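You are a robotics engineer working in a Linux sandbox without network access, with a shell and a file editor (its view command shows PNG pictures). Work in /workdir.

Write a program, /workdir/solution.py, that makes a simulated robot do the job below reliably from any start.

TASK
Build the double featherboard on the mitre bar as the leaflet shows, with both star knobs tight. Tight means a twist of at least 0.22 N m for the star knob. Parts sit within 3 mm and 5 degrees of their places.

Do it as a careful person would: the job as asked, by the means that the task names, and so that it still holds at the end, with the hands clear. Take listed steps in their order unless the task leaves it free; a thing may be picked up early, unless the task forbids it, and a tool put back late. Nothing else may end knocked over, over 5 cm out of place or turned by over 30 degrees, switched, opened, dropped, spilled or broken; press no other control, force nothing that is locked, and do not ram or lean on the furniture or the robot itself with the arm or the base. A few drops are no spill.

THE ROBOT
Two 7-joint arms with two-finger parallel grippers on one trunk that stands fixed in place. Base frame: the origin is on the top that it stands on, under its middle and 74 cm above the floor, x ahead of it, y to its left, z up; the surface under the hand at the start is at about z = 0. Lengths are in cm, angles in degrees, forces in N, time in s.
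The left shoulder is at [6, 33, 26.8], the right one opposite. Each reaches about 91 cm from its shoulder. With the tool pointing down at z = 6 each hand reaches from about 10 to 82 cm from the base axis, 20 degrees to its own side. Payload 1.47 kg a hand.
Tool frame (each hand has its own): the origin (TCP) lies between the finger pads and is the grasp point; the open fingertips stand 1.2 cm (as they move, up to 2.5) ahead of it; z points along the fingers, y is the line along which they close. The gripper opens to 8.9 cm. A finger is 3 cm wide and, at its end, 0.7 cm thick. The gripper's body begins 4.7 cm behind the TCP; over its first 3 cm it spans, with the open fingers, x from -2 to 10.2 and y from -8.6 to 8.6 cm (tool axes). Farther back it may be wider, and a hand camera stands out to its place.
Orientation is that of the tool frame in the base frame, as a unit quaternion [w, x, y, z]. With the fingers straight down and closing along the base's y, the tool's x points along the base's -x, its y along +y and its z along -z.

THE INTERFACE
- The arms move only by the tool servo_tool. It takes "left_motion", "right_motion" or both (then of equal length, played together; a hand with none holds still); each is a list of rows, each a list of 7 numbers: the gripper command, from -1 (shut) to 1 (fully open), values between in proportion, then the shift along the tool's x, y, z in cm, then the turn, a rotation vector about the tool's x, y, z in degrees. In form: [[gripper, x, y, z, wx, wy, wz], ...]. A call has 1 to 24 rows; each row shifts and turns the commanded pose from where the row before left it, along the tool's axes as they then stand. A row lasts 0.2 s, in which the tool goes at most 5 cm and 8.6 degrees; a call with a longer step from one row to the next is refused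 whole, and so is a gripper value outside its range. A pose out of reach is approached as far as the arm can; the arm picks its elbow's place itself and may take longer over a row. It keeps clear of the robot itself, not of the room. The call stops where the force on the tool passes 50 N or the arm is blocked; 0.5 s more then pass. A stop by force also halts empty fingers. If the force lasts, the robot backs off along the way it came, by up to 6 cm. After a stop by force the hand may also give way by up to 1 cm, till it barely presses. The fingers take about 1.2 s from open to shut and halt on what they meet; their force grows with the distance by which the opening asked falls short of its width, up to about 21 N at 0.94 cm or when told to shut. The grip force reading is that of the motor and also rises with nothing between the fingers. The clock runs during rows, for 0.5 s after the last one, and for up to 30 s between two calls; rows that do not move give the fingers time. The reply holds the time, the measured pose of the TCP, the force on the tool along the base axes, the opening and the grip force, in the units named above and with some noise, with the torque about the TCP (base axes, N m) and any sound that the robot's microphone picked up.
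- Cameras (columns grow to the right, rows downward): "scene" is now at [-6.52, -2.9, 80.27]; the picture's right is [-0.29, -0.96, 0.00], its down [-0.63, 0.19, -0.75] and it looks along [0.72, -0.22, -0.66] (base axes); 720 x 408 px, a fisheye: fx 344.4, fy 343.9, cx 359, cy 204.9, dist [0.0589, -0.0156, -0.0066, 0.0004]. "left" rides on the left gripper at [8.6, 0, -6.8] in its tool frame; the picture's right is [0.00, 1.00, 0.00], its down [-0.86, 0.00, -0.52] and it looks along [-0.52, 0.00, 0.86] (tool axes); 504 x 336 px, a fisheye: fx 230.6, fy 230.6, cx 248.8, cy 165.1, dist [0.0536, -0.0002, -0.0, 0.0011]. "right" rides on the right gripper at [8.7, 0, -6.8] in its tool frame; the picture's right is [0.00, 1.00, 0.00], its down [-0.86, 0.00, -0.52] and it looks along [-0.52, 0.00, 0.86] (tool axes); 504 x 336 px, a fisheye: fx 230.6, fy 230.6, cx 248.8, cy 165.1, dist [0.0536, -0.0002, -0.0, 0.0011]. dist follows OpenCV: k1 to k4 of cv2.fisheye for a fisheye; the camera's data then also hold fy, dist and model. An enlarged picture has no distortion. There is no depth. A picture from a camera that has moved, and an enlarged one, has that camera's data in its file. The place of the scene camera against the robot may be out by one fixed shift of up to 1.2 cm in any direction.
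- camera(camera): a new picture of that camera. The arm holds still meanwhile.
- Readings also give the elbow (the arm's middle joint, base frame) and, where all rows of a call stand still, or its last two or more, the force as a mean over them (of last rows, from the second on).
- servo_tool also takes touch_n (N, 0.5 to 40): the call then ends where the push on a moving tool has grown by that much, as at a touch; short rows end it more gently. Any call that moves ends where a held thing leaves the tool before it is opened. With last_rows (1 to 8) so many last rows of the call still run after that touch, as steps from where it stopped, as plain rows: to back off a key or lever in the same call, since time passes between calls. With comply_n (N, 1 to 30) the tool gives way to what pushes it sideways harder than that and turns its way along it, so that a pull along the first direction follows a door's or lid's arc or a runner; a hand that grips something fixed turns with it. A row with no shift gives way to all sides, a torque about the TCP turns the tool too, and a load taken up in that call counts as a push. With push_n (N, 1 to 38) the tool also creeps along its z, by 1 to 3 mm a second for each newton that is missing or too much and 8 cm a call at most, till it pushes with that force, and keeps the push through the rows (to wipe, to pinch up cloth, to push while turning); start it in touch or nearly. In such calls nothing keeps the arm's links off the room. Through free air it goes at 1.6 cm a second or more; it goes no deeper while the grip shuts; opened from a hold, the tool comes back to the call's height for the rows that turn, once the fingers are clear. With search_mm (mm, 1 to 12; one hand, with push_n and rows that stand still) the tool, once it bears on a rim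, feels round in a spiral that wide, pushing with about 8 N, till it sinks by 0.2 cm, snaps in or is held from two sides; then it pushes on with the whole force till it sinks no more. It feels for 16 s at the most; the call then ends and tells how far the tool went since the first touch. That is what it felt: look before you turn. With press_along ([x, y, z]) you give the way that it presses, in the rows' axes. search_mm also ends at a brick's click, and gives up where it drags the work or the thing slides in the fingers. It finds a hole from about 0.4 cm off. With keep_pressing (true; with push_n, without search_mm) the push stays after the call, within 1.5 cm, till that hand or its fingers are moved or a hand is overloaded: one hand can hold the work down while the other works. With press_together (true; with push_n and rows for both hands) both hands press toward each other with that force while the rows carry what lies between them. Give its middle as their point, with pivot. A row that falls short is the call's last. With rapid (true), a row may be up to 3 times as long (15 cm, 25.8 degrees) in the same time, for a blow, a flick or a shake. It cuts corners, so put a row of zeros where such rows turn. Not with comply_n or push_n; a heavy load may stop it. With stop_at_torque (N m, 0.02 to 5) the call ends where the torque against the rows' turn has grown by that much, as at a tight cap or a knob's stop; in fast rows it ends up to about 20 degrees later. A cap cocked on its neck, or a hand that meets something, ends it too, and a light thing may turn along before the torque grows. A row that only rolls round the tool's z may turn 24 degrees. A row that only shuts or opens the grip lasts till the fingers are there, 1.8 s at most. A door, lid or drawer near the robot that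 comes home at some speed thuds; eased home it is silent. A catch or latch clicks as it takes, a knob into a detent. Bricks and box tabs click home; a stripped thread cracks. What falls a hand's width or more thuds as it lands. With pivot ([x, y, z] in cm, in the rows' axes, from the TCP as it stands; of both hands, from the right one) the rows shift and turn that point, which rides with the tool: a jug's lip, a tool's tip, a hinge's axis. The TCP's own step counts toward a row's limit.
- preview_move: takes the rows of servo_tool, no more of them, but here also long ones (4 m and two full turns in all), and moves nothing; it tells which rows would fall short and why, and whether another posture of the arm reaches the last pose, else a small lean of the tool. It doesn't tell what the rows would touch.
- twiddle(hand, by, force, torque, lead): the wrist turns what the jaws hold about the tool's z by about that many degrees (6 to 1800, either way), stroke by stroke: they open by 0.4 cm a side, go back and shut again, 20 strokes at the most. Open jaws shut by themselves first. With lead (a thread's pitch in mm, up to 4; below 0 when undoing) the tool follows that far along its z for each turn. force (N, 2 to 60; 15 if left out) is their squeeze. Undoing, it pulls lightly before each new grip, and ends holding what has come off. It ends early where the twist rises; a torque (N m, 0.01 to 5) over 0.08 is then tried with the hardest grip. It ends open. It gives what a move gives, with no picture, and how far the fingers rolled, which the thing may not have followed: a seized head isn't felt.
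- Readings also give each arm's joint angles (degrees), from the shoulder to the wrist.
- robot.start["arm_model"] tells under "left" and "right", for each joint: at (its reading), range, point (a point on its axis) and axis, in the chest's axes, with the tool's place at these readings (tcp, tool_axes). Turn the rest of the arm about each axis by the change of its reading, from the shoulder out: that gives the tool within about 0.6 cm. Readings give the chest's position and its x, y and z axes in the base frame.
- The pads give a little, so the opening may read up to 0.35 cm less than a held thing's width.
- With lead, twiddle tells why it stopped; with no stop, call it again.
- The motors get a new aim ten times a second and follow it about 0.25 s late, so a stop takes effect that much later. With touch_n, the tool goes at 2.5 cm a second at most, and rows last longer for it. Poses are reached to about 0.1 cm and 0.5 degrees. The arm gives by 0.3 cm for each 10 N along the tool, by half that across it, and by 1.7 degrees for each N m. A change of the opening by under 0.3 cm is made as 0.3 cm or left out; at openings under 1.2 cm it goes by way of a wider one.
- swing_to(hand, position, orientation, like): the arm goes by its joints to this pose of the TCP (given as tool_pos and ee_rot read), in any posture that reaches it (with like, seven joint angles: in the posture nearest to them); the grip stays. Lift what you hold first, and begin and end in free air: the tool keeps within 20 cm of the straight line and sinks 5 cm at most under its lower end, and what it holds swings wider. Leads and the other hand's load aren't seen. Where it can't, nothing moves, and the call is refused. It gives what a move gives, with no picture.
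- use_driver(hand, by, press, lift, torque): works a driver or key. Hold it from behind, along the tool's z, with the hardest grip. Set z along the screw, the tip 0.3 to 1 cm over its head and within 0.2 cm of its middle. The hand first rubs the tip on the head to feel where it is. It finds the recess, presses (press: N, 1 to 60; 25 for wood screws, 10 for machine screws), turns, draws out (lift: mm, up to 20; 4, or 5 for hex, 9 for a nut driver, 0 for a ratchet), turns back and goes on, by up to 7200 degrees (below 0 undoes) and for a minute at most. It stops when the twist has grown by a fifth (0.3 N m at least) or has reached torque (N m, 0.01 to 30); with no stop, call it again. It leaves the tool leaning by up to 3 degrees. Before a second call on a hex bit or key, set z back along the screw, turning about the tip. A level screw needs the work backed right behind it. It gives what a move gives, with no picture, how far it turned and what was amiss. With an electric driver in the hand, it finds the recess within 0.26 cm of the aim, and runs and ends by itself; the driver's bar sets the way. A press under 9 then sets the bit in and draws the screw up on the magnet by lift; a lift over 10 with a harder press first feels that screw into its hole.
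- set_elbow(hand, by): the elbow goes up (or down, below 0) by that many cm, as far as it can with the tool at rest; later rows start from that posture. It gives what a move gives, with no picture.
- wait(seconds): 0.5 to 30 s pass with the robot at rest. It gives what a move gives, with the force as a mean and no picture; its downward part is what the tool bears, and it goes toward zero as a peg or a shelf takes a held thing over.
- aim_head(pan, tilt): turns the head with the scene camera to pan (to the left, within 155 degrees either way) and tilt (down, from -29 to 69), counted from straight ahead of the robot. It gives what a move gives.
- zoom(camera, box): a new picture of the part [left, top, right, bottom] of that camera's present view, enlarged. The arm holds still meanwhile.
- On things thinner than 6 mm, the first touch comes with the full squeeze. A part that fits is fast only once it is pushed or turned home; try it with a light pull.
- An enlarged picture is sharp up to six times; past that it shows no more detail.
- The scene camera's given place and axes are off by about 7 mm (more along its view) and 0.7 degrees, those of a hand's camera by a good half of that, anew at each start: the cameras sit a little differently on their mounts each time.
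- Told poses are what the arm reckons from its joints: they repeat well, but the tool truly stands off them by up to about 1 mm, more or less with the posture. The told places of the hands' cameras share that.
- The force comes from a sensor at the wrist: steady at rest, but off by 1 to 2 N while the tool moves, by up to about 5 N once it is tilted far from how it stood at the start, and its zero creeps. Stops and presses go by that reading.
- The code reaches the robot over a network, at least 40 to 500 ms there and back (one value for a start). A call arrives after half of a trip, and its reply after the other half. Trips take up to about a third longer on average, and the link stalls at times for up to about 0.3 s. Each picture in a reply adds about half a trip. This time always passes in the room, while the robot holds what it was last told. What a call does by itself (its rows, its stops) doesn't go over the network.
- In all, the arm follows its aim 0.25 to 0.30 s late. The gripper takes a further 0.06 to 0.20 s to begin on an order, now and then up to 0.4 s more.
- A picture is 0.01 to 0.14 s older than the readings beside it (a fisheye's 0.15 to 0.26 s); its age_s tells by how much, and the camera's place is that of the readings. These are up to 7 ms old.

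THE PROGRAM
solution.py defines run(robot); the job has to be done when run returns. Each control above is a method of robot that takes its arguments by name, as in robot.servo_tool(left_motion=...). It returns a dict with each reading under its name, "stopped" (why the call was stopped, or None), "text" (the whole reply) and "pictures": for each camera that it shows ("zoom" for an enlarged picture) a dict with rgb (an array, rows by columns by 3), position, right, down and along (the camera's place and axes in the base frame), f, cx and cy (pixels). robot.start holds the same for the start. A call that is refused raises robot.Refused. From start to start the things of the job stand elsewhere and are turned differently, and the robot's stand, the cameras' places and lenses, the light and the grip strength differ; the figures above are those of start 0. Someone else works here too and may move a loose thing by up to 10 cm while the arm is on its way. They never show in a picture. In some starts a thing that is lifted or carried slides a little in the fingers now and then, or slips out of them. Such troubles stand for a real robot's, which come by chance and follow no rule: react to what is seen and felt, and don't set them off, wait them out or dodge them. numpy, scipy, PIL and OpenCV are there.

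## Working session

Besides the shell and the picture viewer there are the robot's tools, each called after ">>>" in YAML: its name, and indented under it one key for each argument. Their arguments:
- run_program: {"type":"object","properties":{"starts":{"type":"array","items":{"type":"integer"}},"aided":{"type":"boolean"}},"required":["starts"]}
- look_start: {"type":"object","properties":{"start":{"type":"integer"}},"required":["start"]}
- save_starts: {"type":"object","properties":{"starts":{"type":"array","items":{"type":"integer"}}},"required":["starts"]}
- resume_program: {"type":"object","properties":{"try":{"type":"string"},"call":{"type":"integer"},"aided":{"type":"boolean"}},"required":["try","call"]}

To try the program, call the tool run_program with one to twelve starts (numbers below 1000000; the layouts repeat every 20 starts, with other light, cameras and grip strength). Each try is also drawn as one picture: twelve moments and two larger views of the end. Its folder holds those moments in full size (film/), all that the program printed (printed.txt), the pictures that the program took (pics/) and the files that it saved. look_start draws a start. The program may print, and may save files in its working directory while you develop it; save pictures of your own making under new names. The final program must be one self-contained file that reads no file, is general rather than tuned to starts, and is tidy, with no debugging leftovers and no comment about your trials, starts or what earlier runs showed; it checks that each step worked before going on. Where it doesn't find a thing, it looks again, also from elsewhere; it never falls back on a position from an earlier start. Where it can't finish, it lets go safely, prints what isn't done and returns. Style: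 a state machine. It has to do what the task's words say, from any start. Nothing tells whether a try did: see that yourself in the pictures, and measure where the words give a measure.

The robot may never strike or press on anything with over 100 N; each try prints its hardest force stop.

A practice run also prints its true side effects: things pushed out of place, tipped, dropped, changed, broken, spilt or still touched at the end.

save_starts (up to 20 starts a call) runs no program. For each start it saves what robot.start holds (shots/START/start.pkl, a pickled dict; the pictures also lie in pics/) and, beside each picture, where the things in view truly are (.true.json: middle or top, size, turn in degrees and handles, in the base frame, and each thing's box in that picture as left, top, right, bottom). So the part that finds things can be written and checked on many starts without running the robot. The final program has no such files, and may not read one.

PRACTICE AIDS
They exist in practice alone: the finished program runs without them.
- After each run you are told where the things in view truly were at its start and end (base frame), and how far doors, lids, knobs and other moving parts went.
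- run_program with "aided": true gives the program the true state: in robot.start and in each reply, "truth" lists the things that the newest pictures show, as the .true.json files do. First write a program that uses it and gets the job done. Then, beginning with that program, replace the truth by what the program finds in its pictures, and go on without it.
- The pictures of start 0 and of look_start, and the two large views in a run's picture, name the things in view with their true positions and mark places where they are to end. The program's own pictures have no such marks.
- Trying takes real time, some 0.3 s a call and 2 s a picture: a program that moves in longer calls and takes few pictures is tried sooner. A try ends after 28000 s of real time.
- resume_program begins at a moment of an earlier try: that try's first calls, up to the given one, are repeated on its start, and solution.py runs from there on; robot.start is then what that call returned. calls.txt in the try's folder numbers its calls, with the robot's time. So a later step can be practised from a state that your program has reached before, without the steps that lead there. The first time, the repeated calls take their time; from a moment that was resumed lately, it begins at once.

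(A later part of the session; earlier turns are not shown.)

```bash
cd /workdir && cat src/1_geometry.py src/2_shapes.py
```

```text
"""Builds the double featherboard on the mitre bar, in the order of the leaflet.

Parts are found by matching their outlines in the pictures and measured by fitting
their edges. A state machine fetches each part, lowers it over the studs, screws the
knobs tight and checks every step by sight and by feel. Lengths are in cm, angles in
degrees, forces in N; a pose is a 4 x 4 matrix in the base frame unless said otherwise.
"""
from contextlib import suppress
from dataclasses import dataclass, replace
from functools import cached_property
from itertools import product

import cv2
import numpy as np
from scipy.optimize import least_squares
from scipy.spatial.transform import Rotation

UP = np.array([0.0, 0.0, 1.0])


# ---------------------------------------------------------------- poses

def pose(position=(0, 0, 0), turn=(0, 0, 0)):
    """The pose at a position, turned by a rotation vector."""
    matrix = np.eye(4)
    matrix[:3, :3] = Rotation.from_rotvec(np.array(turn, float), degrees=True).as_matrix()
    matrix[:3, 3] = position
    return matrix


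def frame(axes, position):
    """The pose whose axes are the columns of a nearly orthonormal matrix."""
    matrix = pose(position)
    matrix[:3, :3] = Rotation.from_matrix(axes).as_matrix()
    return matrix


def level(x, y, z, yaw=0.0):
    return pose((x, y, z), (0, 0, yaw))


def pointing_down(position, yaw):
    """A tool pose with the fingers down; at yaw 0 they close along the base's y."""
    return level(*position, yaw) @ pose(turn=(0, 180, 0))


def leaning(angle):
    """Leans a tool about the line along which it closes; above zero its camera rises."""
    return pose(turn=(0, angle, 0))


def inverse(matrix):
    return np.linalg.inv(matrix)


def apply(matrix, points):
    return np.asarray(points, float) @ matrix[:3, :3].T + matrix[:3, 3]


def shifted(matrix, shift):
    return pose(shift) @ matrix


def at_height(matrix, z):
    return shifted(matrix, (0, 0, z - matrix[2, 3]))


def nudged(matrix, step):
    """The pose shifted by step[:3] and turned about its own origin by step[3:]."""
    result = pose(turn=step[3:]) @ matrix
    result[:3, 3] = matrix[:3, 3] + step[:3]
    return result


def turned_about(point, turn):
    return pose(point, turn) @ pose(np.negative(point))


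def turn_of(matrix):
    return Rotation.from_matrix(matrix[:3, :3]).as_rotvec(degrees=True)


def yaw_of(matrix):
    return np.degrees(np.arctan2(-matrix[0, 1], matrix[1, 1]))


def tilt_of(matrix):
    return np.degrees(np.arccos(np.clip(matrix[2, 2], -1, 1)))


def wrapped(angle, period=360.0):
    return (angle + period / 2) % period - period / 2


def unit(vectors):
    return vectors / np.maximum(np.linalg.norm(vectors, axis=-1, keepdims=True), 1e-9)


def apart(a, b):
    """The level distance between the origins of two poses."""
    return float(np.hypot(*(a[:2, 3] - b[:2, 3])))


# ---------------------------------------------------------------- the kit
# A part's origin is the middle of its underside, between its holes; y runs along the
# bar and x toward the combs' teeth.

BOARD_TOP = 2.0
BAR_THICKNESS = 0.93
STUD_TOP = 8.23
STUD_RADIUS = 0.4
STUDS = (-4.5, 4.5)


def segment(a, b, gap=0.2):
    """Points along a straight edge, each followed by the edge's direction."""
    a, b = np.array(a, float), np.array(b, float)
    count = max(1, round(np.linalg.norm(b - a) / gap))
    share = (np.arange(count)[:, None] + 0.5) / count
    return np.hstack([a + share * (b - a), np.tile(unit(b - a), (count, 1))])


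def polygon(corners, z, gap=0.2):
    return np.vstack([segment((*a, z), (*b, z), gap)
                      for a, b in zip(corners, corners[1:] + corners[:1])])


def rectangle(half_x, half_y):
    return [(-half_x, -half_y), (half_x, -half_y), (half_x, half_y), (-half_x, half_y)]


def circle(radius, z, y=0.0, count=32):
    angle = np.arange(count) * 2 * np.pi / count
    cos, sin, zero = np.cos(angle), np.sin(angle), np.zeros(count)
    return np.column_stack([radius * cos, y + radius * sin, zero + z, -sin, cos, zero])


def star_radius(angle):
    return 1.7 + 0.29 * np.cos(6 * angle)


def star(inset, z, count=96):
    """The rim of a knob's star; one of its lobes points along y."""
    angle = np.arange(count) * 2 * np.pi / count
    radius = star_radius(angle)
    points = np.column_stack([radius * np.sin(angle), radius * np.cos(angle), np.full(count, z)])
    along = unit(np.roll(points, -1, 0) - np.roll(points, 1, 0))
    return np.hstack([points - inset * np.cross(UP, along), along])


def cylinder_edges(y, radius, low, high, eye, foot=False):
    """The two flanks of an upright cylinder as seen from eye, and the near half of its foot."""
    offset = eye[:2] - (0.0, y)
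    toward = np.arctan2(offset[1], offset[0])
    spread = np.arccos(min(1.0, radius / max(np.linalg.norm(offset), 1e-9)))
    edges = []
    for angle in (toward - spread, toward + spread):
        base = (radius * np.cos(angle), y + radius * np.sin(angle))
        edges.append(segment((*base, low), (*base, high), 0.12))
    if foot:
        rim = circle(radius, low, y, 48)
        edges.append(rim[(rim[:, :2] - (0.0, y)) @ unit(offset) > radius * np.cos(spread)])
    return np.vstack(edges)


@dataclass(eq=False)
class Kind:
    """What one kind of part looks like and how it is held."""
    name: str
    height: float
    outline: list                # corners of the footprint
    top: np.ndarray              # edges that show from any side above
    face: np.ndarray             # points on the top face
    tint: tuple                  # weights on log red, green, blue: high on the part, low round it
    period: float                # turn after which it looks the same; 0 for a round part
    cylinders: tuple = ()        # y, radius, low, high and whether the foot shows
    width: float = 0.0           # between the fingers
    grip_x: float = 0.0          # middle of the grip
    grip_z: float = 0.0          # fingertips over the underside
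    rests: tuple = (0.0,)        # heights over the board at which it is laid out
    stand: tuple = ()            # outlines of what it is laid out on
    tilts: tuple = (0,)          # tilts in which it may come to rest after a fall
    reversible: bool = False     # fits either way up

    def edges(self, eye):
        top = self.top
        if eye[2] < self.height and not self.long:
            top = top[(top[:, :2] @ eye[:2] > 0) & (np.hypot(top[:, 0], top[:, 1]) > 1)]
        return np.vstack([top] + [cylinder_edges(*c[:4], eye, *c[4:]) for c in self.cylinders])

    @cached_property
    def radius(self):
        return float(np.linalg.norm(self.outline, axis=1).max())

    @property
    def long(self):
        return self.radius > 3

    @cached_property
    def hull(self):
        return np.vstack([polygon(self.outline, z, 0.4)[:, :3] for z in (0.0, self.height)])

    @cached_property
    def middle(self):
        return np.array([self.grip_x, 0.0, self.height / 2])

    @cached_property
    def surround(self):
        """Points a little outside of the footprint, at the height of the top face."""
        rim = polygon(self.outline, self.face[0, 2], 0.5)
        return rim[:, :3] + 0.9 * np.cross(rim[:, 3:], UP)

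    def lowest(self, place):
        return float(apply(place, self.hull)[:, 2].min())


class Knob(Kind):
    """Its edges are rounded, so only its silhouette is crisp."""
    HUB_RADIUS, HUB_HEIGHT, FILLET = 1.0, 1.4, 0.3

    def outside(self, points):
        """About how far the points lie outside of the knob; below zero inside."""
        x, y, z = np.moveaxis(points, -1, 0)
        radius, angle = np.hypot(x, y), np.arctan2(x, y)
        side = (radius - star_radius(angle)) / np.hypot(1, np.sin(6 * angle))
        side = np.maximum(side + self.FILLET, 0)
        top = np.maximum(z - self.height + self.FILLET, 0)
        return np.minimum(np.maximum(np.hypot(side, top) - self.FILLET, self.HUB_HEIGHT - z),
                          np.maximum(radius - self.HUB_RADIUS, np.maximum(-z, z - 2.0)))

    @cached_property
    def rims(self):
        fillet = [star(self.FILLET * (1 - np.cos(angle)), self.height - self.FILLET * (1 - np.sin(angle)))
                  for angle in np.radians((10, 35, 60, 85))]
        return np.vstack(fillet + [star(0, self.HUB_HEIGHT), circle(self.HUB_RADIUS, 0, count=48)])

    @cached_property
    def hull(self):
        return self.rims[::2, :3]

    def edges(self, eye):
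        rim = star(0, 0, 384)
        facing = np.cross(rim[:, 3:], rim[:, :3] - eye)[:, 2] > 0
        flanks = [segment((x, y, self.HUB_HEIGHT), (x, y, self.height - self.FILLET), 0.15)
                  for x, y in rim[facing != np.roll(facing, 1), :2]]
        edges = np.vstack([self.rims, cylinder_edges(0, self.HUB_RADIUS, 0, self.HUB_HEIGHT, eye), *flanks])
        steps = 4.0 * np.linspace(-1, 1, 60) * np.abs(np.linspace(-1, 1, 60))
        rays = edges[:, None, :3] + steps[:, None] * unit(edges[:, :3] - eye)[:, None]
        return edges[self.outside(rays).min(1) > -0.01]


def disc(radius):
    return [tuple(point) for point in circle(radius, 0.0, count=12)[:, :2]]


def strip(half_y, xs, z):
    return np.array([(x, y, z) for x in xs for y in np.linspace(-half_y, half_y, 24)
                     if abs(abs(y) - STUDS[1]) > 0.7])


def comb(name, tint):
    corners = [(-1.6, 8.0), (-1.6, -8.0)]
    for start in np.linspace(-8.0, 7.58, 21):
        corners += [(1.4, start), (4.0, start - 1.6), (4.0, start - 1.18), (1.4, start + 0.42)]
    teeth = polygon(corners, 1.6, 0.6)
    body = polygon([(1.4, 8.0), (-1.6, 8.0), (-1.6, -8.0), (1.4, -8.0)], 1.6, 0.12)
    top = [teeth[teeth[:, 0] > 1.39], body[body[:, 0] < 1.39]]
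    top += [circle(0.465, 1.6, y, 48) for y in STUDS]
    outline = [(-1.6, -8.0), (1.4, -8.0), (4.0, -9.6), (4.0, 6.4), (1.4, 8.0), (-1.6, 8.0)]
    return Kind(name, 1.6, outline, np.vstack(top), strip(7.5, (-1.0, 0.0, 0.9), 1.6), tint, 360,
                width=5.6, grip_x=1.2, grip_z=0.15)


BAR = Kind("mitre bar", STUD_TOP, rectangle(1.5, 10.5),
           np.vstack([polygon(rectangle(1.47, 10.47), BAR_THICKNESS - 0.04, 0.25)]
                     + [circle(0.3, STUD_TOP, y) for y in STUDS]),
           strip(10.0, (-1.0, 1.0), BAR_THICKNESS), (-2.5, 0.0, 2.5), 180,
           cylinders=tuple((y, STUD_RADIUS, 1.4, STUD_TOP - 0.2) for y in STUDS))
WALNUT = comb("walnut comb", (-0.3, -1.0, -0.3))
MAPLE = comb("maple comb", (0.0, 1.0, 1.5))
STRAP = Kind("clamp strap", 0.8, rectangle(1.2, 6.5),
             np.vstack([polygon(rectangle(1.19, 6.49), 0.8, 0.15)]
                       + [circle(0.465, 0.8, y, 40) for y in STUDS]),
             strip(6.0, (-0.7, 0.0, 0.7), 0.8), (-1.0, 0.0, 1.0), 180, width=2.4, grip_z=-0.3,
             rests=(0.8, 0.0), reversible=True,
             stand=tuple(polygon([(x, y + side) for x, y in rectangle(2.2, 0.4)], 0.0)
                         for side in (-2.6, 2.6)))
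SPACER = Kind("spacer", 2.2, disc(1.3),
              np.vstack([circle(1.25, 2.2, count=64), circle(0.455, 2.2, count=40)]),
              circle(0.85, 2.2)[:, :3], (0.0, -0.8, -0.6), 0, ((0.0, 1.3, 0.05, 2.1, True),),
              width=2.6, grip_z=0.3, stand=(circle(0.35, 1.5),), tilts=(0, 90), reversible=True)
WASHER = Kind("thick washer", 0.3, disc(1.2),
              np.vstack([circle(1.15, 0.3, count=64), circle(0.445, 0.3, count=40)]),
              circle(0.8, 0.3)[:, :3], (-2.6, 0.4, 3.4), 0, ((0.0, 1.2, 0.03, 0.25, True),),
              width=2.4, grip_z=-0.4, rests=(1.2, 0.0), stand=(circle(0.7, 0.0),), tilts=(0, 25),
              reversible=True)
KNOB = Knob("star knob", 2.78, disc(2.0), star(0.03, 2.62),
            np.vstack([circle(r, 2.78, count=16)[:, :3] for r in (0.5, 1.1)]), (2.0, -2.0, 0.0), 60,
            width=3.53, grip_z=0.7, tilts=(0, 61.5, 90, 180))


def stud_tips(covered, studs):
    """What shows of the studs over a stack of that height."""
    low = min(covered + 0.15, STUD_TOP - 0.5)
    return replace(BAR, top=np.vstack([circle(0.3, STUD_TOP, y, 48) for y in studs]),
                   cylinders=tuple((y, STUD_RADIUS - 0.01, low, STUD_TOP - 0.2) for y in studs))


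@dataclass
class Step:
    """One part of the leaflet: seat is its underside over the bar's, y its place along the bar."""
    kind: Kind
    seat: float
    y: float

    @property
    def place(self):
        return pose((0, self.y, self.seat))


def leaflet_steps():
    steps, seat = [], BAR_THICKNESS
    for kind, places in ((WALNUT, (0.0,)), (SPACER, STUDS), (MAPLE, (0.0,)), (STRAP, (0.0,)),
                         (WASHER, STUDS), (KNOB, STUDS)):
        steps += [Step(kind, seat, y) for y in places]
        seat += kind.height
    return steps
```

```bash
cd /workdir && cat src/3_vision.py
```

```text
# ---------------------------------------------------------------- seeing

def sample(image, uv):
    """The image at the pixel positions uv, of shape (rows, columns, 2); zero outside."""
    return cv2.remap(image, uv.astype(np.float32), None, cv2.INTER_LINEAR)


def edge_field(image, blur, floor):
    """Per pixel, the edge's doubled angle as a vector whose length nears 1 on a clear edge."""
    smooth = cv2.GaussianBlur(image, (0, 0), blur)
    gx = cv2.Sobel(smooth, cv2.CV_32F, 1, 0, scale=0.125)
    gy = cv2.Sobel(smooth, cv2.CV_32F, 0, 1, scale=0.125)
    energy = (gx * gx + gy * gy).sum(2)
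    noise = max(floor ** 2, 4.0 * float(np.percentile(energy[::3, ::3], 35)))
    return np.dstack([(gx * gx - gy * gy).sum(2), (2 * gx * gy).sum(2)]) / (energy + noise)[..., None]


def doubled(directions):
    """The doubled angle of the normals of plane directions, as in edge_field."""
    x, y = np.moveaxis(unit(directions), -1, 0)
    return np.stack([y * y - x * x, -2 * x * y], -1)


class View:
    """A picture and the camera that took it; mount corrects the camera's told pose."""

    def __init__(self, picture, mount=np.eye(4)):
        self.picture = picture
        self.told = frame(np.array([picture[k] for k in ("right", "down", "along")]).T,
                          picture["position"])
        self.pose = self.told @ mount
        self.fields = {}

    @cached_property
    def image(self):
        return np.log(self.picture["rgb"].astype(np.float32) + 15.0)

    @cached_property
    def smooth(self):
        return cv2.GaussianBlur(self.image, (0, 0), 0.9)

    def field(self, place, slack):
        """The edge field, blurred so that it forgives a miss of about slack at that place."""
        blur = max(1.3, round(2 * slack * float(self.scale(place[:3, 3]))) / 2)
        if blur not in self.fields:
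            self.fields[blur] = edge_field(self.image, blur, 0.0104 / blur)
        return self.fields[blur]

    def pixels(self, local):
        """Where points, given in the camera's axes, show in the picture."""
        p = self.picture
        if "dist" in p:
            radius = np.maximum(np.hypot(local[..., 0], local[..., 1]), 1e-9)
            angle = np.minimum(np.arctan2(radius, local[..., 2]), 1.5)
            scale = angle * np.polyval([*p["dist"][::-1], 1.0], angle ** 2) / radius
        else:
            scale = 1.0 / np.maximum(local[..., 2], 1e-3)
        return local[..., :2] * scale[..., None] * (p["f"], p.get("fy", p["f"])) + (p["cx"], p["cy"])

    def project(self, points):
        return self.pixels(apply(inverse(self.pose), points))

    def inside(self, uv, margin=3.0):
        size = np.array(self.picture["rgb"].shape[1::-1])
        return np.all((uv >= margin) & (uv <= size - 1 - margin), axis=-1)

    def scale(self, points):
        """Pixels per cm at these points."""
        return self.picture["f"] / np.linalg.norm(points - self.pose[:3, 3], axis=-1)

    def edges(self, kind, place):
        """A part's edges from here: points of the part, their pixels and their directions."""
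        edges = kind.edges(apply(inverse(place), self.pose[:3, 3]))
        uv = self.project(apply(place, edges[:, :3]))
        along = self.project(apply(place, edges[:, :3] + 0.01 * edges[:, 3:])) - uv
        return edges[:, :3], uv, unit(along)


def outline_match(view, kind, place):
    """How well the picture's edges run along those of a part at this place, up to 1."""
    _, uv, along = view.edges(kind, place)
    seen = max(view.inside(uv).sum(), 0.7 * len(uv))
    return float((sample(view.field(place, 0.04), uv[None])[0] * doubled(along)).sum() / seen)


def tint_match(view, kind, place):
    """How far a part's face stands out from its surround in its own colour, about 1 if clearly."""
    tints = []
    for points in (kind.face, kind.surround):
        uv = view.project(apply(place, points))
        uv = uv[view.inside(uv)]
        if len(uv) < 5:
            return 0.0
        tints.append(np.median(sample(view.smooth, uv[None])[0] @ kind.tint))
    return float(tints[0] - tints[1])


def nearest_edges(view, kind, place, reach):
    """Pairs the part's edges with the picture's within reach: points, pixels, normals, weights."""
    points, uv, along = view.edges(kind, place)
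    scale = view.scale(apply(place, points))
    normal = along[:, ::-1] * (1, -1)
    span = max(2.5, reach * float(scale.mean()))
    offsets = np.arange(-np.ceil(span) - 1, np.ceil(span) + 1.25, 0.5)
    line = uv[:, None] + offsets[:, None] * normal[:, None]
    profile = sum(sample(view.smooth, line + side * along[:, None]) for side in (-1.5, 0.0, 1.5))
    slope = np.linalg.norm(profile[:, 2:] - profile[:, :-2], axis=2) / 3
    before, middle, after = slope[:, :-2], slope[:, 1:-1], slope[:, 2:]
    offsets = offsets[2:-2]
    merit = np.sqrt(middle) * np.exp(-1.5 * (offsets / span) ** 2)
    merit *= (middle >= before) & (middle > after)
    best = np.arange(len(uv)), merit.argmax(1)
    bend = np.minimum(before[best] - 2 * middle[best] + after[best], -1e-9)
    found = offsets[best[1]] + 0.25 * np.clip((before[best] - after[best]) / bend, -1, 1)
    uv = uv + found[:, None] * normal
    weight = np.clip((sample(view.field(place, 0), uv[None])[0] * doubled(along)).sum(1), 0, 1) ** 2
    keep = view.inside(uv, span + 2) & (merit[best] > 0) & (weight > 0.05)
    return points[keep], uv[keep], (normal / scale[:, None])[keep], weight[keep]


def fit(views, kind, start, spread, reaches=(0.3, 0.15, 0.08, 0.05), mount_spread=(0,) * 6):
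    """Fits a part's pose to the edges in the views.

    spread tells how far the pose may differ from start in each of its six ways (see
    nudged), mount_spread the same for the camera on its mount. Returns both corrections
    applied: the pose, and the mount's change.
    """
    spreads = np.array([*spread, *mount_spread], float)
    free = spreads > 0

    def poses(values):
        step = np.zeros(12)
        step[free] = values * spreads[free]
        return nudged(start, step[:6]), pose(step[6:9], step[9:])

    def misses(values, pairs):
        place, change = poses(values)
        return np.concatenate([
            ((view.pixels(apply(inverse(camera @ change) @ place, points)) - uv) * normal).sum(1)
            for view, camera, (points, uv, normal, _) in zip(views, cameras, pairs)])

    cameras = [view.pose for view in views]
    values = np.zeros(free.sum())
    for reach in reaches:
        for _ in range(2):
            pairs = [nearest_edges(view, kind, poses(values)[0], reach) for view in views]
            weight = np.concatenate([pair[3] * 60 / max(len(pair[3]), 60) for pair in pairs])
            for _ in range(3):
                miss = misses(values, pairs)
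                slopes = np.column_stack([(misses(values + 1e-3 * way, pairs) - miss) / 1e-3
                                          for way in np.eye(len(values))])
                trust = weight / (1 + (3 * miss / reach) ** 2) ** 2 / (0.4 * reach) ** 2
                values = values - np.linalg.solve(
                    (slopes.T * trust) @ slopes + np.eye(len(values)),
                    (slopes.T * trust) @ miss + values)
            for view, camera in zip(views, cameras):
                view.pose = camera @ poses(values)[1]
    return poses(values)


def spot(view, kind, z, box, least=0.4):
    """Likely poses of a part that lies level at height z within box (x0, y0, x1, y1)."""
    cell = 0.14 if kind.long else 0.1
    half = int((kind.radius + 1.2) / cell)
    xs = np.arange(box[0] - half * cell, box[2] + (half + 1) * cell, cell)
    ys = np.arange(box[1] - half * cell, box[3] + (half + 1) * cell, cell)
    top = kind.face[0, 2]
    plane = np.stack([*np.meshgrid(xs, ys), np.full((len(ys), len(xs)), z + top)], -1)
    uv = view.project(plane)
    seen = cv2.erode(view.inside(uv).astype(np.uint8), np.ones((7, 7), np.uint8)) > 0
    if seen.sum() < 100:
        return []
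    shrink = float(np.median(view.scale(plane[seen]))) * cell
    flat = sample(cv2.GaussianBlur(view.image, (0, 0), max(0.3, 0.4 * shrink)), uv)
    flat[~seen] = flat[seen].mean(0)
    edges = edge_field(flat, 1.0, 0.02) * seen[..., None]
    tint = flat @ np.array(kind.tint, np.float32)
    rim = kind.top[np.abs(kind.top[:, 2] - top) < 0.2]

    def stamp(points, values, turn):
        patch = np.zeros((2 * half + 1, 2 * half + 1, np.shape(values)[-1]), np.float32)
        column, row = (np.round(apply(turn, points)[:, :2] / cell).astype(int) + half).T
        np.add.at(patch, (row, column), np.asarray(values) / len(points))
        return patch

    best = np.full((len(ys) - 2 * half, len(xs) - 2 * half), -9.0, np.float32)
    best_yaw = np.zeros_like(best)
    for yaw in np.arange(0, max(kind.period, 1), min(10.0, 20.0 / kind.radius)):
        turn = level(0, 0, 0, yaw)
        lines = stamp(rim[:, :3], doubled(apply(turn, rim[:, 3:])[:, :2]), turn)
        contrast = stamp(kind.face, [1.0], turn) - stamp(kind.surround, [1.0], turn)
        score = cv2.matchTemplate(edges, lines, cv2.TM_CCORR)
        score += 0.5 * np.clip(cv2.matchTemplate(tint, contrast, cv2.TM_CCORR), -0.6, 0.6)
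        better = score > best
        best[better], best_yaw[better] = score[better], yaw
    places = []
    while len(places) < 4 and best.max() > least:
        row, column = np.unravel_index(best.argmax(), best.shape)
        places.append(level(xs[column + half], ys[row + half], z, best_yaw[row, column]))
        cv2.circle(best, (int(column), int(row)), int(1.2 / cell), -9.0, -1)
    return places


def box_round(place, margin):
    x, y = place[:2, 3]
    return x - margin, y - margin, x + margin, y + margin


def box_corners(box):
    return np.array([(x, y, BOARD_TOP + 1.0) for x in box[::2] for y in box[1::2]])


@dataclass(eq=False)
class Sighting:
    kind: Kind
    place: np.ndarray
    match: float
    tint: float = 0.0

    @property
    def middle(self):
        return apply(self.place, self.kind.middle)

    @property
    def merit(self):
        return self.match + 0.5 * min(self.tint, 1.0)


def seem_apart(view, one, other):
    """How far apart two parts show in a view, in cm."""
    middles = np.array([one.middle, other.middle])
    return float(np.linalg.norm(np.diff(view.project(middles), axis=0)) / view.scale(middles).mean())


def sightings(view, kind, box, heights, slack=0.1):
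    """The parts of a kind that lie in box at one of the heights, the best first.

    slack is how far their height may seem to be off in this view.
    """
    found = []
    for z in heights:
        for place in spot(view, kind, z, box):
            tint = tint_match(view, kind, place)
            if tint > 0.15:
                spread = (0.5, 0.5, slack, 0, 0, 3.0 if kind.period else 0)
                place = fit([view], kind, place, spread, (0.3, 0.15, 0.08))[0]
                found.append(Sighting(kind, place, outline_match(view, kind, place), tint))
    return distinct(view, [one for one in found if one.match > 0.55])


def strays(view, kind, box, floor_under):
    """Like sightings, but for parts that have fallen and may lie in any of their tilts."""
    found = []
    eye = view.pose[:3, 3]
    for lead in spot(view, kind, BOARD_TOP, box, least=0.3):
        tint = tint_match(view, kind, lead)
        if tint < 0.4:
            continue
        ray = apply(lead, kind.middle + kind.height / 2 * UP) - eye
        scale = float(view.scale(eye + ray))
        field = view.field(lead, 0.07)
        steps = np.arange(-1.2, 1.21, 0.1)
        shifts = np.stack(np.meshgrid(steps, steps), -1).reshape(-1, 2) * scale
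        guesses = []
        for turn in resting_turns(kind, lead):
            z = floor_under(eye + ray) + apply(turn, kind.middle)[2] - kind.lowest(turn)
            middle = eye + ray * (z - eye[2]) / ray[2]
            place = shifted(turn, middle - apply(turn, kind.middle))
            _, uv, along = view.edges(kind, place)
            some = slice(None, None, max(1, len(uv) // 100))
            score = (sample(field, uv[some] + shifts[:, None]) * doubled(along[some])).sum(2).mean(1)
            across = view.pose[:3, :2] @ shifts[score.argmax()] / view.scale(middle)
            guesses.append((score.max(), shifted(place, across - ray * across[2] / ray[2])))
        for _, place in sorted(guesses, key=lambda guess: -guess[0])[:6]:
            place = resting_place([view], kind, place)
            found.append(Sighting(kind, place, outline_match(view, kind, place), tint))
    return distinct(view, [one for one in found if one.match > 0.55])


def resting_turns(kind, lead):
    """The ways in which a fallen part may be turned; a long one about as lead shows it."""
    if kind.long:
        return [level(0, 0, 0, yaw_of(lead)) @ pose(turn=(pitch, roll, 0))
                for pitch in (-24, -16, -8, 0, 8, 16, 24) for roll in (-30, -15, 0, 15, 30)]
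    return [level(0, 0, 0, yaw) @ pose(turn=(0, tilt, 0)) for tilt in kind.tilts
            for yaw in np.arange(0, 360 if tilt % 180 else max(kind.period, 1), 15)]


def distinct(view, found):
    """The best of each group of sightings that show the same thing."""
    best = []
    for one in sorted(found, key=lambda one: -one.merit):
        if all(seem_apart(view, one, other) > min(one.kind.radius, other.kind.radius, 4.0)
               for other in best):
            best.append(one)
    return best


def zoom_box(lens, camera, points):
    """The part of a camera's wide view that holds the points; lens is any such view."""
    uv = lens.pixels(apply(inverse(camera), points))
    size = np.array(lens.picture["rgb"].shape[1::-1])
    low = np.clip(uv.min(0), 0, size - 30)
    high = np.clip(uv.max(0), low + 30, size)
    return [int(value) for value in (*low, *high)]


def mount_from(views, bars):
    """The camera mount's correction and the bar's pose that agree best with single-view fits."""
    def poses(values):
        return pose(values[:3], values[3:6]), level(*values[6:8], BOARD_TOP, values[8])

    def misses(values):
        mount, bar = poses(values)
        return np.concatenate([0.05 * values[:6]] + [
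            (apply(inverse(view.told @ mount) @ bar, BAR.hull[::8])
             - apply(inverse(view.pose) @ seen, BAR.hull[::8])).ravel()
            for view, seen in zip(views, bars)])

    start = [0] * 6 + [*bars[0][:2, 3], yaw_of(bars[0])]
    return poses(least_squares(misses, start, loss="soft_l1", f_scale=0.05).x)


def resting_place(views, kind, guess):
    """A loose part's pose from two views; level and at its usual height if it is nearly so."""
    spin = 2.0 if kind.period else 0
    sway = 1.0 if tilt_of(guess) < 1 else 4.0
    free = fit(views, kind, guess, (0.3, 0.3, 0.3, sway, sway, max(spin, sway - 1)))[0]
    rest = min((*(BOARD_TOP + np.array(kind.rests)), 0.0), key=lambda z: abs(z - free[2, 3]))
    if tilt_of(free) > (3 if kind.long else 10) or abs(free[2, 3] - rest) > 0.35:
        return free
    return fit(views, kind, level(*free[:2, 3], rest, yaw_of(free)), (0.2, 0.2, 0, 0, 0, spin), (0.1, 0.05))[0]


def fitted_place(view, kind, place):
    """How a part shows that should be at this place on the stack; a knob may be turned and higher."""
    if kind is KNOB:
        place = max((place @ level(0, 0, z, yaw) for z in (0, 0.25, 0.5, 0.75) for yaw in range(0, 60, 6)),
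                    key=lambda guess: outline_match(view, kind, guess))
    place = fit([view], kind, place, (0.08, 0.08, 0.05, 0, 0, 2 if kind.period else 0), (0.15, 0.08, 0.05))[0]
    return Sighting(kind, place, outline_match(view, kind, place))


def held_place(view, kind, grip, way, slack):
    """Where a part sits in the fingers, though it may have swung from grip or slid along way.

    All poses are in the tool's frame here. One view does not tell depth well, so the part
    may have shifted along the tool's x by about slack only.
    """
    edges = kind.edges(apply(inverse(grip), view.pose[:3, 3]))
    edges = edges[::max(1, len(edges) // 150)]
    field = view.field(grip, 0.03)
    slides = np.outer(sorted(np.arange(-2.0, 2.01, 0.04), key=abs), way)
    to_camera = inverse(view.pose)
    guesses = []
    for swing in (0, -2, 2, -4, 4, -7, 7, -10, 10, -14, 14, -20, 20, -28, 28):
        swung = turned_about(apply(grip, kind.middle), (0, swing, 0)) @ grip
        local = apply(to_camera, apply(swung, edges[:, :3])[None] + slides[:, None])
        uv = view.pixels(local)
        along = view.pixels(local + 0.01 * edges[:, 3:] @ (to_camera @ swung)[:3, :3].T) - uv
        score = (sample(field, uv) * doubled(along)).sum(2).mean(1)
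        guesses.append((score.max(), shifted(swung, slides[score.argmax()])))
    starts = [grip] + [start for _, start in sorted(guesses, key=lambda guess: -guess[0])[:3]]
    spread = (slack, 0.1, 0.1, 1.0, 1.0, 1.0 if kind.period else 0)
    places = [fit([view], kind, start, spread, (0.12, 0.07, 0.04))[0] for start in starts]
    matches = [outline_match(view, kind, place) for place in places]
    best = 0 if matches[0] > max(matches) - 0.06 else int(np.argmax(matches))
    return Sighting(kind, places[best], matches[best])
```

```bash
cd /workdir && cat src/4_arm.py src/5_bench.py
```

```text
# ---------------------------------------------------------------- the arms

TRAVEL_Z = 20.0
FULL_OPENING = 8.88
WRIST_LENGTH = 30.0
ELBOW_LIMIT = 26.0
JOINT_MARGINS = np.array([8, 8, 8, 5, 8, 8, 8])


class Setback(Exception):
    """A step did not work out; the state machine looks again and retries."""


def fingertips(opening):
    """How far the fingertips stand ahead of the TCP."""
    return float(np.interp(opening, (0, 2.4, 3.6, 4.4, 5.6, 7.1, 8.9),
                           (2.38, 2.47, 2.40, 2.33, 2.12, 1.80, 1.18)))


def finger_corners(tool, opening):
    return apply(tool, [(x, y * (opening / 2 + 0.7), fingertips(opening))
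                        for x in (-1.5, 1.5) for y in (-1, 1)])


def hand_clearance(tool, opening, obstacles):
    """The least distance between the gripper and the points in obstacles."""
    tip, half = fingertips(opening), opening / 2
    boxes = (((-1.5, half, tip - 1.6), (1.5, half + 0.8, tip)),
             ((-1.5, half, tip - 4.0), (1.5, half + 1.8, tip - 1.6)),
             ((-1.5, half, -4.7), (1.5, half + 4.2, tip - 4.0)),
             ((-2.5, 0.0, -12.0), (2.5, 8.6, -4.7)),
             ((-5.5, 0.0, -30.0), (5.5, 6.0, -10.0)),
             ((6.5, 0.0, -12.0), (10.4, 2.0, -4.7)))
    points = apply(inverse(tool), obstacles)
    points[:, 1] = np.abs(points[:, 1])
    gaps = [np.maximum(low - points, points - high) for low, high in boxes]
    return min(float((np.linalg.norm(np.maximum(gap, 0), axis=1) + np.minimum(gap.max(1), 0)).min())
               for gap in gaps)


class Arm:
    """One arm with its gripper and camera. aim follows the pose that it was last sent to."""

    def __init__(self, robot, side):
        self.robot, self.side = robot, side
        self.outward = 1.0 if side == "left" else -1.0
        self.reading = robot.start
        self.model = robot.start["arm_model"][side]
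        self.chest = frame(np.array(robot.start["chest axes"]).T, robot.start["chest position"])
        self.lens = View(robot.start["pictures"][side])
        self.camera = inverse(self.tool) @ self.lens.told
        self.mount = np.eye(4)
        self.aim = self.tool
        self.command = 1.0
        self.still = False
        self.bumps = 0
        self.bar = None

    def value(self, name):
        return np.array(self.reading[f"{self.side}_{name}"], float)

    @property
    def tool(self):
        w, x, y, z = self.value("ee_rot")
        return frame(Rotation.from_quat([x, y, z, w]).as_matrix(), self.value("tool_pos"))

    @property
    def opening(self):
        return float(self.value("gripper_width"))

    def holds(self, kind):
        return self.command < -0.9 and -0.4 < self.opening - kind.width < (0.6 if kind is KNOB else 0.2)

    def loaded(self):
        """Whether anything at all is between the shut fingers."""
        if self.command > -0.9:
            return False
        self.rest(6)
        return self.opening > 0.2

    def call(self, control, **arguments):
        self.still = False
        self.reading = getattr(self.robot, control)(**arguments)
        self.bumps += "blocked" in (self.reading["stopped"] or "")
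        return self.reading["stopped"]

    def servo(self, rows, **options):
        rows = [[self.command, *map(float, row)] for row in rows]
        return self.call("servo_tool", **{f"{self.side}_motion": rows}, **options)

    def rest(self, rows=2):
        self.servo(np.zeros((rows, 6)))
        self.still = True

    def jaws(self, opening):
        command = float(np.clip(2 * opening / FULL_OPENING - 1, -1, 1))
        if command != self.command or abs(self.opening - opening) > 0.4:
            self.command = command
            self.rest(1)

    def twiddle(self, **arguments):
        stopped = self.call("twiddle", hand=self.side, **arguments)
        self.aim = self.tool
        self.command = -1.0 if self.value("finger_force") > 5 else 2 * self.opening / FULL_OPENING - 1
        return stopped

    def move(self, target, speed=15.0, **options):
        """Goes to target in a straight line; returns why it stopped short, if it did."""
        start = self.aim
        shift, turn = target[:3, 3] - start[:3, 3], turn_of(inverse(start) @ target)
        count = int(np.ceil(max(np.linalg.norm(shift) / (0.2 * speed), np.linalg.norm(turn) / 8, 1)))
        rows = [np.r_[shift @ (start @ pose(turn=turn * i / count))[:3, :3], turn] / count
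                for i in range(count)]
        for first in range(0, count, 24):
            stopped = self.servo(rows[first:first + 24], **options)
            if stopped:
                share = (self.tool[:3, 3] - start[:3, 3]) @ shift / max(shift @ shift, 1e-6)
                self.aim = shifted(start, share * shift) @ pose(turn=np.clip(share, 0, 1) * turn)
                self.follow_tool(0.0)
                return stopped
        self.aim = target
        self.follow_tool(0.0 if options else 0.25)
        return None

    def follow_tool(self, gain):
        """Keeps aim true: it follows the readings slowly, and at once if they are far off."""
        step = np.r_[self.tool[:3, 3] - self.aim[:3, 3], turn_of(self.tool @ inverse(self.aim))]
        lost = np.linalg.norm(step[:3]) > 0.6 or np.linalg.norm(step[3:]) > 2.0
        self.aim = nudged(self.aim, step * (1.0 if lost else gain))

    def go(self, target, speed=15.0):
        """A move through free air."""
        stopped = self.move(target, speed)
        if stopped or np.linalg.norm(self.tool[:3, 3] - target[:3, 3]) > 0.6:
            raise Setback(f"the {self.side} arm fell short: {stopped or 'out of reach'}")

    def turns_to(self, yaw):
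        """Poses that turn the tool about the vertical to yaw, the way round that the wrist allows."""
        change = wrapped(yaw - yaw_of(self.aim))
        if abs(self.value("joint angles")[6] + self.outward * change) > 165:
            change -= 360 * np.sign(change)
        return [nudged(self.aim, (0, 0, 0, 0, 0, part))
                for part in np.linspace(0, change, 2 + int(abs(change) / 170))[1:]]

    def rise(self, z, speed=12.0):
        if self.aim[2, 3] < z - 0.1:
            self.move(at_height(self.aim, z), speed)

    def chain(self, angles):
        """The tool's pose and the elbow's position at these joint angles."""
        model, links = self.model, [self.chest]
        for point, axis, change in zip(model["point"], model["axis"], angles - np.array(model["at"])):
            links.append(links[-1] @ turned_about(point, np.multiply(axis, change)))
        return (links[7] @ frame(np.array(model["tool_axes"]).T, model["tcp"]),
                apply(links[3], model["point"][3]))

    def posture(self, target):
        """Joint angles for target with the elbow up and inboard, or None if out of reach."""
        def misses(angles):
            tool, elbow = self.chain(angles)
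            return np.r_[tool[:3, 3] - target[:3, 3], turn_of(inverse(tool) @ target),
                         0.1 * max(0.0, self.outward * elbow[1] - ELBOW_LIMIT),
                         0.002 * angles[2] + 0.1 * max(0.0, angles[2] - 45)]

        reach = target[:3, 3] - apply(self.chest, self.model["point"][0])
        bearing = -self.outward * np.degrees(np.arctan2(reach[1], reach[0]))
        roll = wrapped(bearing + self.outward * yaw_of(target) + 180)
        limits = np.array(self.model["range"]) + JOINT_MARGINS[:, None] * (1, -1)
        start = np.clip([bearing, 0, 10, 130, 0, 55, roll], limits[:, 0] + 1, limits[:, 1] - 1)
        result = least_squares(misses, start, bounds=limits.T, ftol=1e-4, max_nfev=40)
        return result.x if np.abs(result.fun[:6]).max() < 0.2 and result.x[3] > 45 else None

    def reaches(self, target):
        return all(self.posture(at) is not None for at in (target, at_height(target, TRAVEL_Z)))

    def travel(self, target):
        """Takes the hand up, over and down to target, with the elbow kept inboard."""
        way = np.linalg.norm(target[:3, 3] - self.aim[:3, 3])
        turn = np.linalg.norm(turn_of(inverse(self.aim) @ target))
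        if way < 6 and turn < 20 and min(target[2, 3], self.aim[2, 3]) > 15:
            if way > 0.3 or turn > 1:
                self.go(target)
            return
        self.rise(TRAVEL_Z)
        over = at_height(target, max(TRAVEL_Z, target[2, 3]))
        angles = self.posture(over)
        if angles is None:
            raise Setback(f"the {self.side} arm does not reach there")
        x, y, z, w = Rotation.from_matrix(over[:3, :3]).as_quat()
        try:
            stopped = self.call("swing_to", hand=self.side, position=over[:3, 3].tolist(),
                                orientation=[w, x, y, z], like=angles.tolist())
        except self.robot.Refused as refusal:
            raise Setback(f"the {self.side} arm cannot swing there: {refusal}") from None
        self.aim = self.tool if stopped else over
        self.follow_tool(0.25)
        if stopped:
            raise Setback(f"the {self.side} arm's swing was stopped: {stopped}")
        if target[2, 3] < over[2, 3]:
            self.go(target)

    def look(self, points, margin=0.5):
        """An enlarged picture of the points and what lies within margin of them."""
        if not self.still:
            self.rest()
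        around = np.vstack([np.eye(3), -np.eye(3)]) * margin
        points = (np.asarray(points)[:, None] + around).reshape(-1, 3)
        box = zoom_box(self.lens, self.tool @ self.camera @ self.mount, points)
        return View(self.robot.zoom(camera=self.side, box=box)["pictures"]["zoom"], self.mount)


class Head:
    """The scene camera."""

    def __init__(self, robot):
        self.robot = robot
        self.mount = np.eye(4)
        self.lens = None

    def turn(self, pan, tilt):
        self.robot.aim_head(pan=pan, tilt=tilt)
        self.lens = View(self.robot.camera(camera="scene")["pictures"]["scene"])

    def look(self, box):
        frame_box = zoom_box(self.lens, self.lens.told @ self.mount, box_corners(box))
        return View(self.robot.zoom(camera="scene", box=frame_box)["pictures"]["zoom"], self.mount)


# ---------------------------------------------------------------- the bench

BOARD = (-10.0, -39.0, 22.0, 39.0)      # the kit board, from the bar in its cradle
LOW_CARRY = BOARD_TOP + 4.3
STUD_TIP = BOARD_TOP + STUD_TOP
MAX_TILT = 35.0                         # a part that leans more has to be stood up first
MAX_LEAN = 62.0                         # leaning more, the wrist would meet the board


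@dataclass
class Grasp:
    tool: np.ndarray
    opening: float

    @property
    def near(self):
        return self.tool @ pose((0, 0, -3.5))

    @property
    def over(self):
        return at_height(self.near, TRAVEL_Z)


def holds_on(part, best_yaw):
    """Ways to take a part: the fingertips' pose, a point that they must pass, and a cost."""
    kind, place = part.kind, part.place
    tilt = tilt_of(place)
    if tilt <= MAX_TILT:
        first = 90 if kind.period else best_yaw - yaw_of(place)
        for yaw, lean, offset in product(first + np.arange(0, 360, min(kind.period, 180) or 15),
                                         (0, 10, -10, 20, -20), (0, 0.9, -0.9)):
            tips = pointing_down((kind.grip_x, 0, kind.grip_z), yaw) @ leaning(lean) @ pose((offset, 0, 0))
            yield place @ tips, apply(place, (kind.grip_x, 0, kind.height)), abs(lean) / 60 + abs(offset) / 6
        return
    if tilt > 180 - MAX_TILT:
        yaws = yaw_of(place) + 90 + np.arange(0, 360, kind.period or 30)
    else:
        heading = np.degrees(np.arctan2(-place[1, 2], -place[0, 2]))
        yaws = (heading, heading + 180) if kind.reversible else (heading,)
    for yaw, ease in product(yaws, (0, 10, 20, 30)):
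        lean = ease - np.clip(tilt - MAX_LEAN, 0, 20)
        yield pointing_down(part.middle, yaw) @ leaning(lean) @ pose((0.6, 0, 0.7)), part.middle, ease / 30


class Bench:
    """What is known to lie where, and where that leaves room for a hand."""

    def __init__(self):
        self.bar = None
        self.todo = leaflet_steps()
        self.fitted = []
        self.loose = []
        self.stands = []
        self.last_seen = {}
        self.false_leads = []

    def work_yaw(self, arm):
        """The fingers close across the bar, with the camera on the inner side."""
        return yaw_of(self.bar) + 90 * arm.outward

    def halves(self):
        x, y = self.bar[:2, 3]
        return [(x + BOARD[0] - 5, y + low, x + BOARD[2] + 2, y + low + 48) for low in (-45, -3)]

    def stack(self):
        return [Sighting(step.kind, self.bar @ step.place, 1.0) for step in self.fitted]

    def loose_in(self, view, kinds, box, fallen=False):
        """The parts of these kinds that show in box and are neither look-alikes nor on the stack."""
        alike = {step.kind for step in self.todo
                 if any(abs(step.kind.radius - kind.radius) < 0.3 for kind in kinds)}
        found = [one for kind in alike
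                 for one in sightings(view, kind, box, BOARD_TOP + np.array(kind.rests))]
        if fallen:
            found += [one for kind in kinds for one in strays(view, kind, box, self.floor_under)
                      if all(np.linalg.norm(one.middle - lead) > 2.5 for lead in self.false_leads)]
        return [one for one in distinct(view, found) if one.kind in kinds
                and all(seem_apart(view, one, other) > 1.0 for other in self.stack())]

    def add(self, found):
        self.loose += [one for one in found if not any(
            other.kind is one.kind and apart(one.place, other.place) < 2 for other in self.loose)]

    def add_stand(self, part):
        if tilt_of(part.place) < 1 and abs(part.place[2, 3] - BOARD_TOP - part.kind.rests[0]) < 0.1:
            self.stands += [apply(part.place, outline[:, :3]) for outline in part.kind.stand]

    def floor_under(self, point):
        x, y, _ = apply(inverse(self.bar), point)
        return BOARD_TOP if BOARD[0] < x < BOARD[2] and BOARD[1] < y < BOARD[3] else 0.0

    def obstacles(self, part):
        """Points on the cradle, the studs, the stands and all parts but this one."""
        points = [polygon(rectangle(2.9, 12.0), 0.8, 0.4)]
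        points += [segment((0, y, 0), (0, y, STUD_TOP), 0.4) for y in STUDS]
        if part.kind.lowest(part.place) < BOARD_TOP - 0.8:
            points.append(polygon([BOARD[:2], BOARD[2:0:-1], BOARD[2:], BOARD[::3]], 0.0, 0.5))
        return np.vstack([apply(self.bar, np.vstack(points)[:, :3]), *self.stands] + [
            apply(one.place, one.kind.hull) for one in self.stack() + self.loose if one is not part])

    def within_reach(self, arm, tool):
        """Whether the arm gets there with its wrist kept off the leaflet and whatever stands beside."""
        x, y, _ = apply(inverse(self.bar) @ tool, (0, 0, -WRIST_LENGTH))
        return x < BOARD[2] and abs(y) < BOARD[3] + 12 and arm.reaches(tool)

    def view_of(self, arm, part):
        """A pose from which the hand's camera sees the part, as near as may be to that of the grasp."""
        with suppress(Setback):
            return self.grasp_for(arm, part).over
        return pointing_down((*part.middle[:2], TRAVEL_Z + 3), self.work_yaw(arm))

    def grasp_for(self, arm, part):
        """The grasp within reach that has a good hold and leaves the most room round the hand."""
        kind, best_yaw = part.kind, self.work_yaw(arm)
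        obstacles = self.obstacles(part)
        obstacles = obstacles[np.argsort(np.linalg.norm(obstacles - part.middle, axis=1))[:900]]
        floor = self.floor_under(part.middle) + 0.05
        options = []
        for (tips, point, cost), extra in product(holds_on(part, best_yaw), (1.6, 0.9)):
            tool, opening = tips @ pose((0, 0, -fingertips(kind.width))), kind.width + extra
            lowest = min(finger_corners(tool, gap)[:, 2].min() for gap in (kind.width, opening))
            tool = shifted(tool, max(floor - lowest, 0) * UP)
            overlap = fingertips(kind.width) - apply(inverse(tool), point)[2]
            room = hand_clearance(tool, opening, obstacles)
            if overlap > 0.12 and room > -0.2:
                cost += abs(wrapped(yaw_of(tool) - best_yaw)) / 400 - min(room, 0.6)
                options.append((cost - min(overlap, 0.5) - extra / 7, Grasp(tool, opening)))
        for _, grasp in sorted(options, key=lambda option: option[0]):
            if self.within_reach(arm, grasp.tool):
                return grasp
        raise Setback(f"the {arm.side} hand cannot get at the {kind.name}")

    def route(self, part, goal):
        """How far a part can be carried low on its way to goal, and the height that clears the rest."""
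        obstacles = self.obstacles(part)
        way = np.linspace((0, 0), goal[:2, 3] - part.place[:2, 3], 20)
        gaps = np.linalg.norm(part.place[:2, 3] + way[:, None] - obstacles[:, :2], axis=2)
        heights = ((gaps < part.kind.radius + 5) * obstacles[:, 2]).max(1) + 1.4
        low = max(np.argmax(heights > LOW_CARRY) - 1, 0)
        return np.r_[way[low], 0], max(heights.max(), STUD_TIP + 1.5)

    def rest_for(self, arm, part, grip):
        """The tool pose that puts a held part on a free spot, as upright as the hand can lean."""
        kind, obstacles = part.kind, self.obstacles(part)
        lean = np.degrees(np.arctan2(grip[0, 2], -grip[2, 2]))
        lean = np.clip(wrapped(lean - 50, 180 if kind.reversible else 360) + 50, -20, MAX_LEAN)
        spots = apply(self.bar, [(x, y, 0) for x in np.arange(BOARD[0] + 4, BOARD[2] - 3, 2.0)
                                 for y in np.arange(BOARD[1] + 4, BOARD[3] - 3, 2.0)])
        for point in sorted(spots, key=lambda point: np.linalg.norm(point - part.middle)):
            for turn in (0,) if kind.long else (0, 30, -30, 60, -60):
                tool = pointing_down((0, 0, 0), self.work_yaw(arm) + turn) @ leaning(lean)
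                anchor = np.r_[apply(tool @ grip, kind.middle)[:2], kind.lowest(tool @ grip)]
                tool = shifted(tool, point - anchor)
                hull = apply(tool @ grip, kind.hull[::3])
                if (all(self.floor_under(corner) for corner in hull)
                        and np.linalg.norm(hull[:, None, :2] - obstacles[:, :2], axis=2).min() > 2.0
                        and hand_clearance(tool, kind.width + 1.6, obstacles) > 0.8
                        and self.within_reach(arm, tool)):
                    return tool
        raise Setback(f"there is no free spot for the {kind.name}")
```

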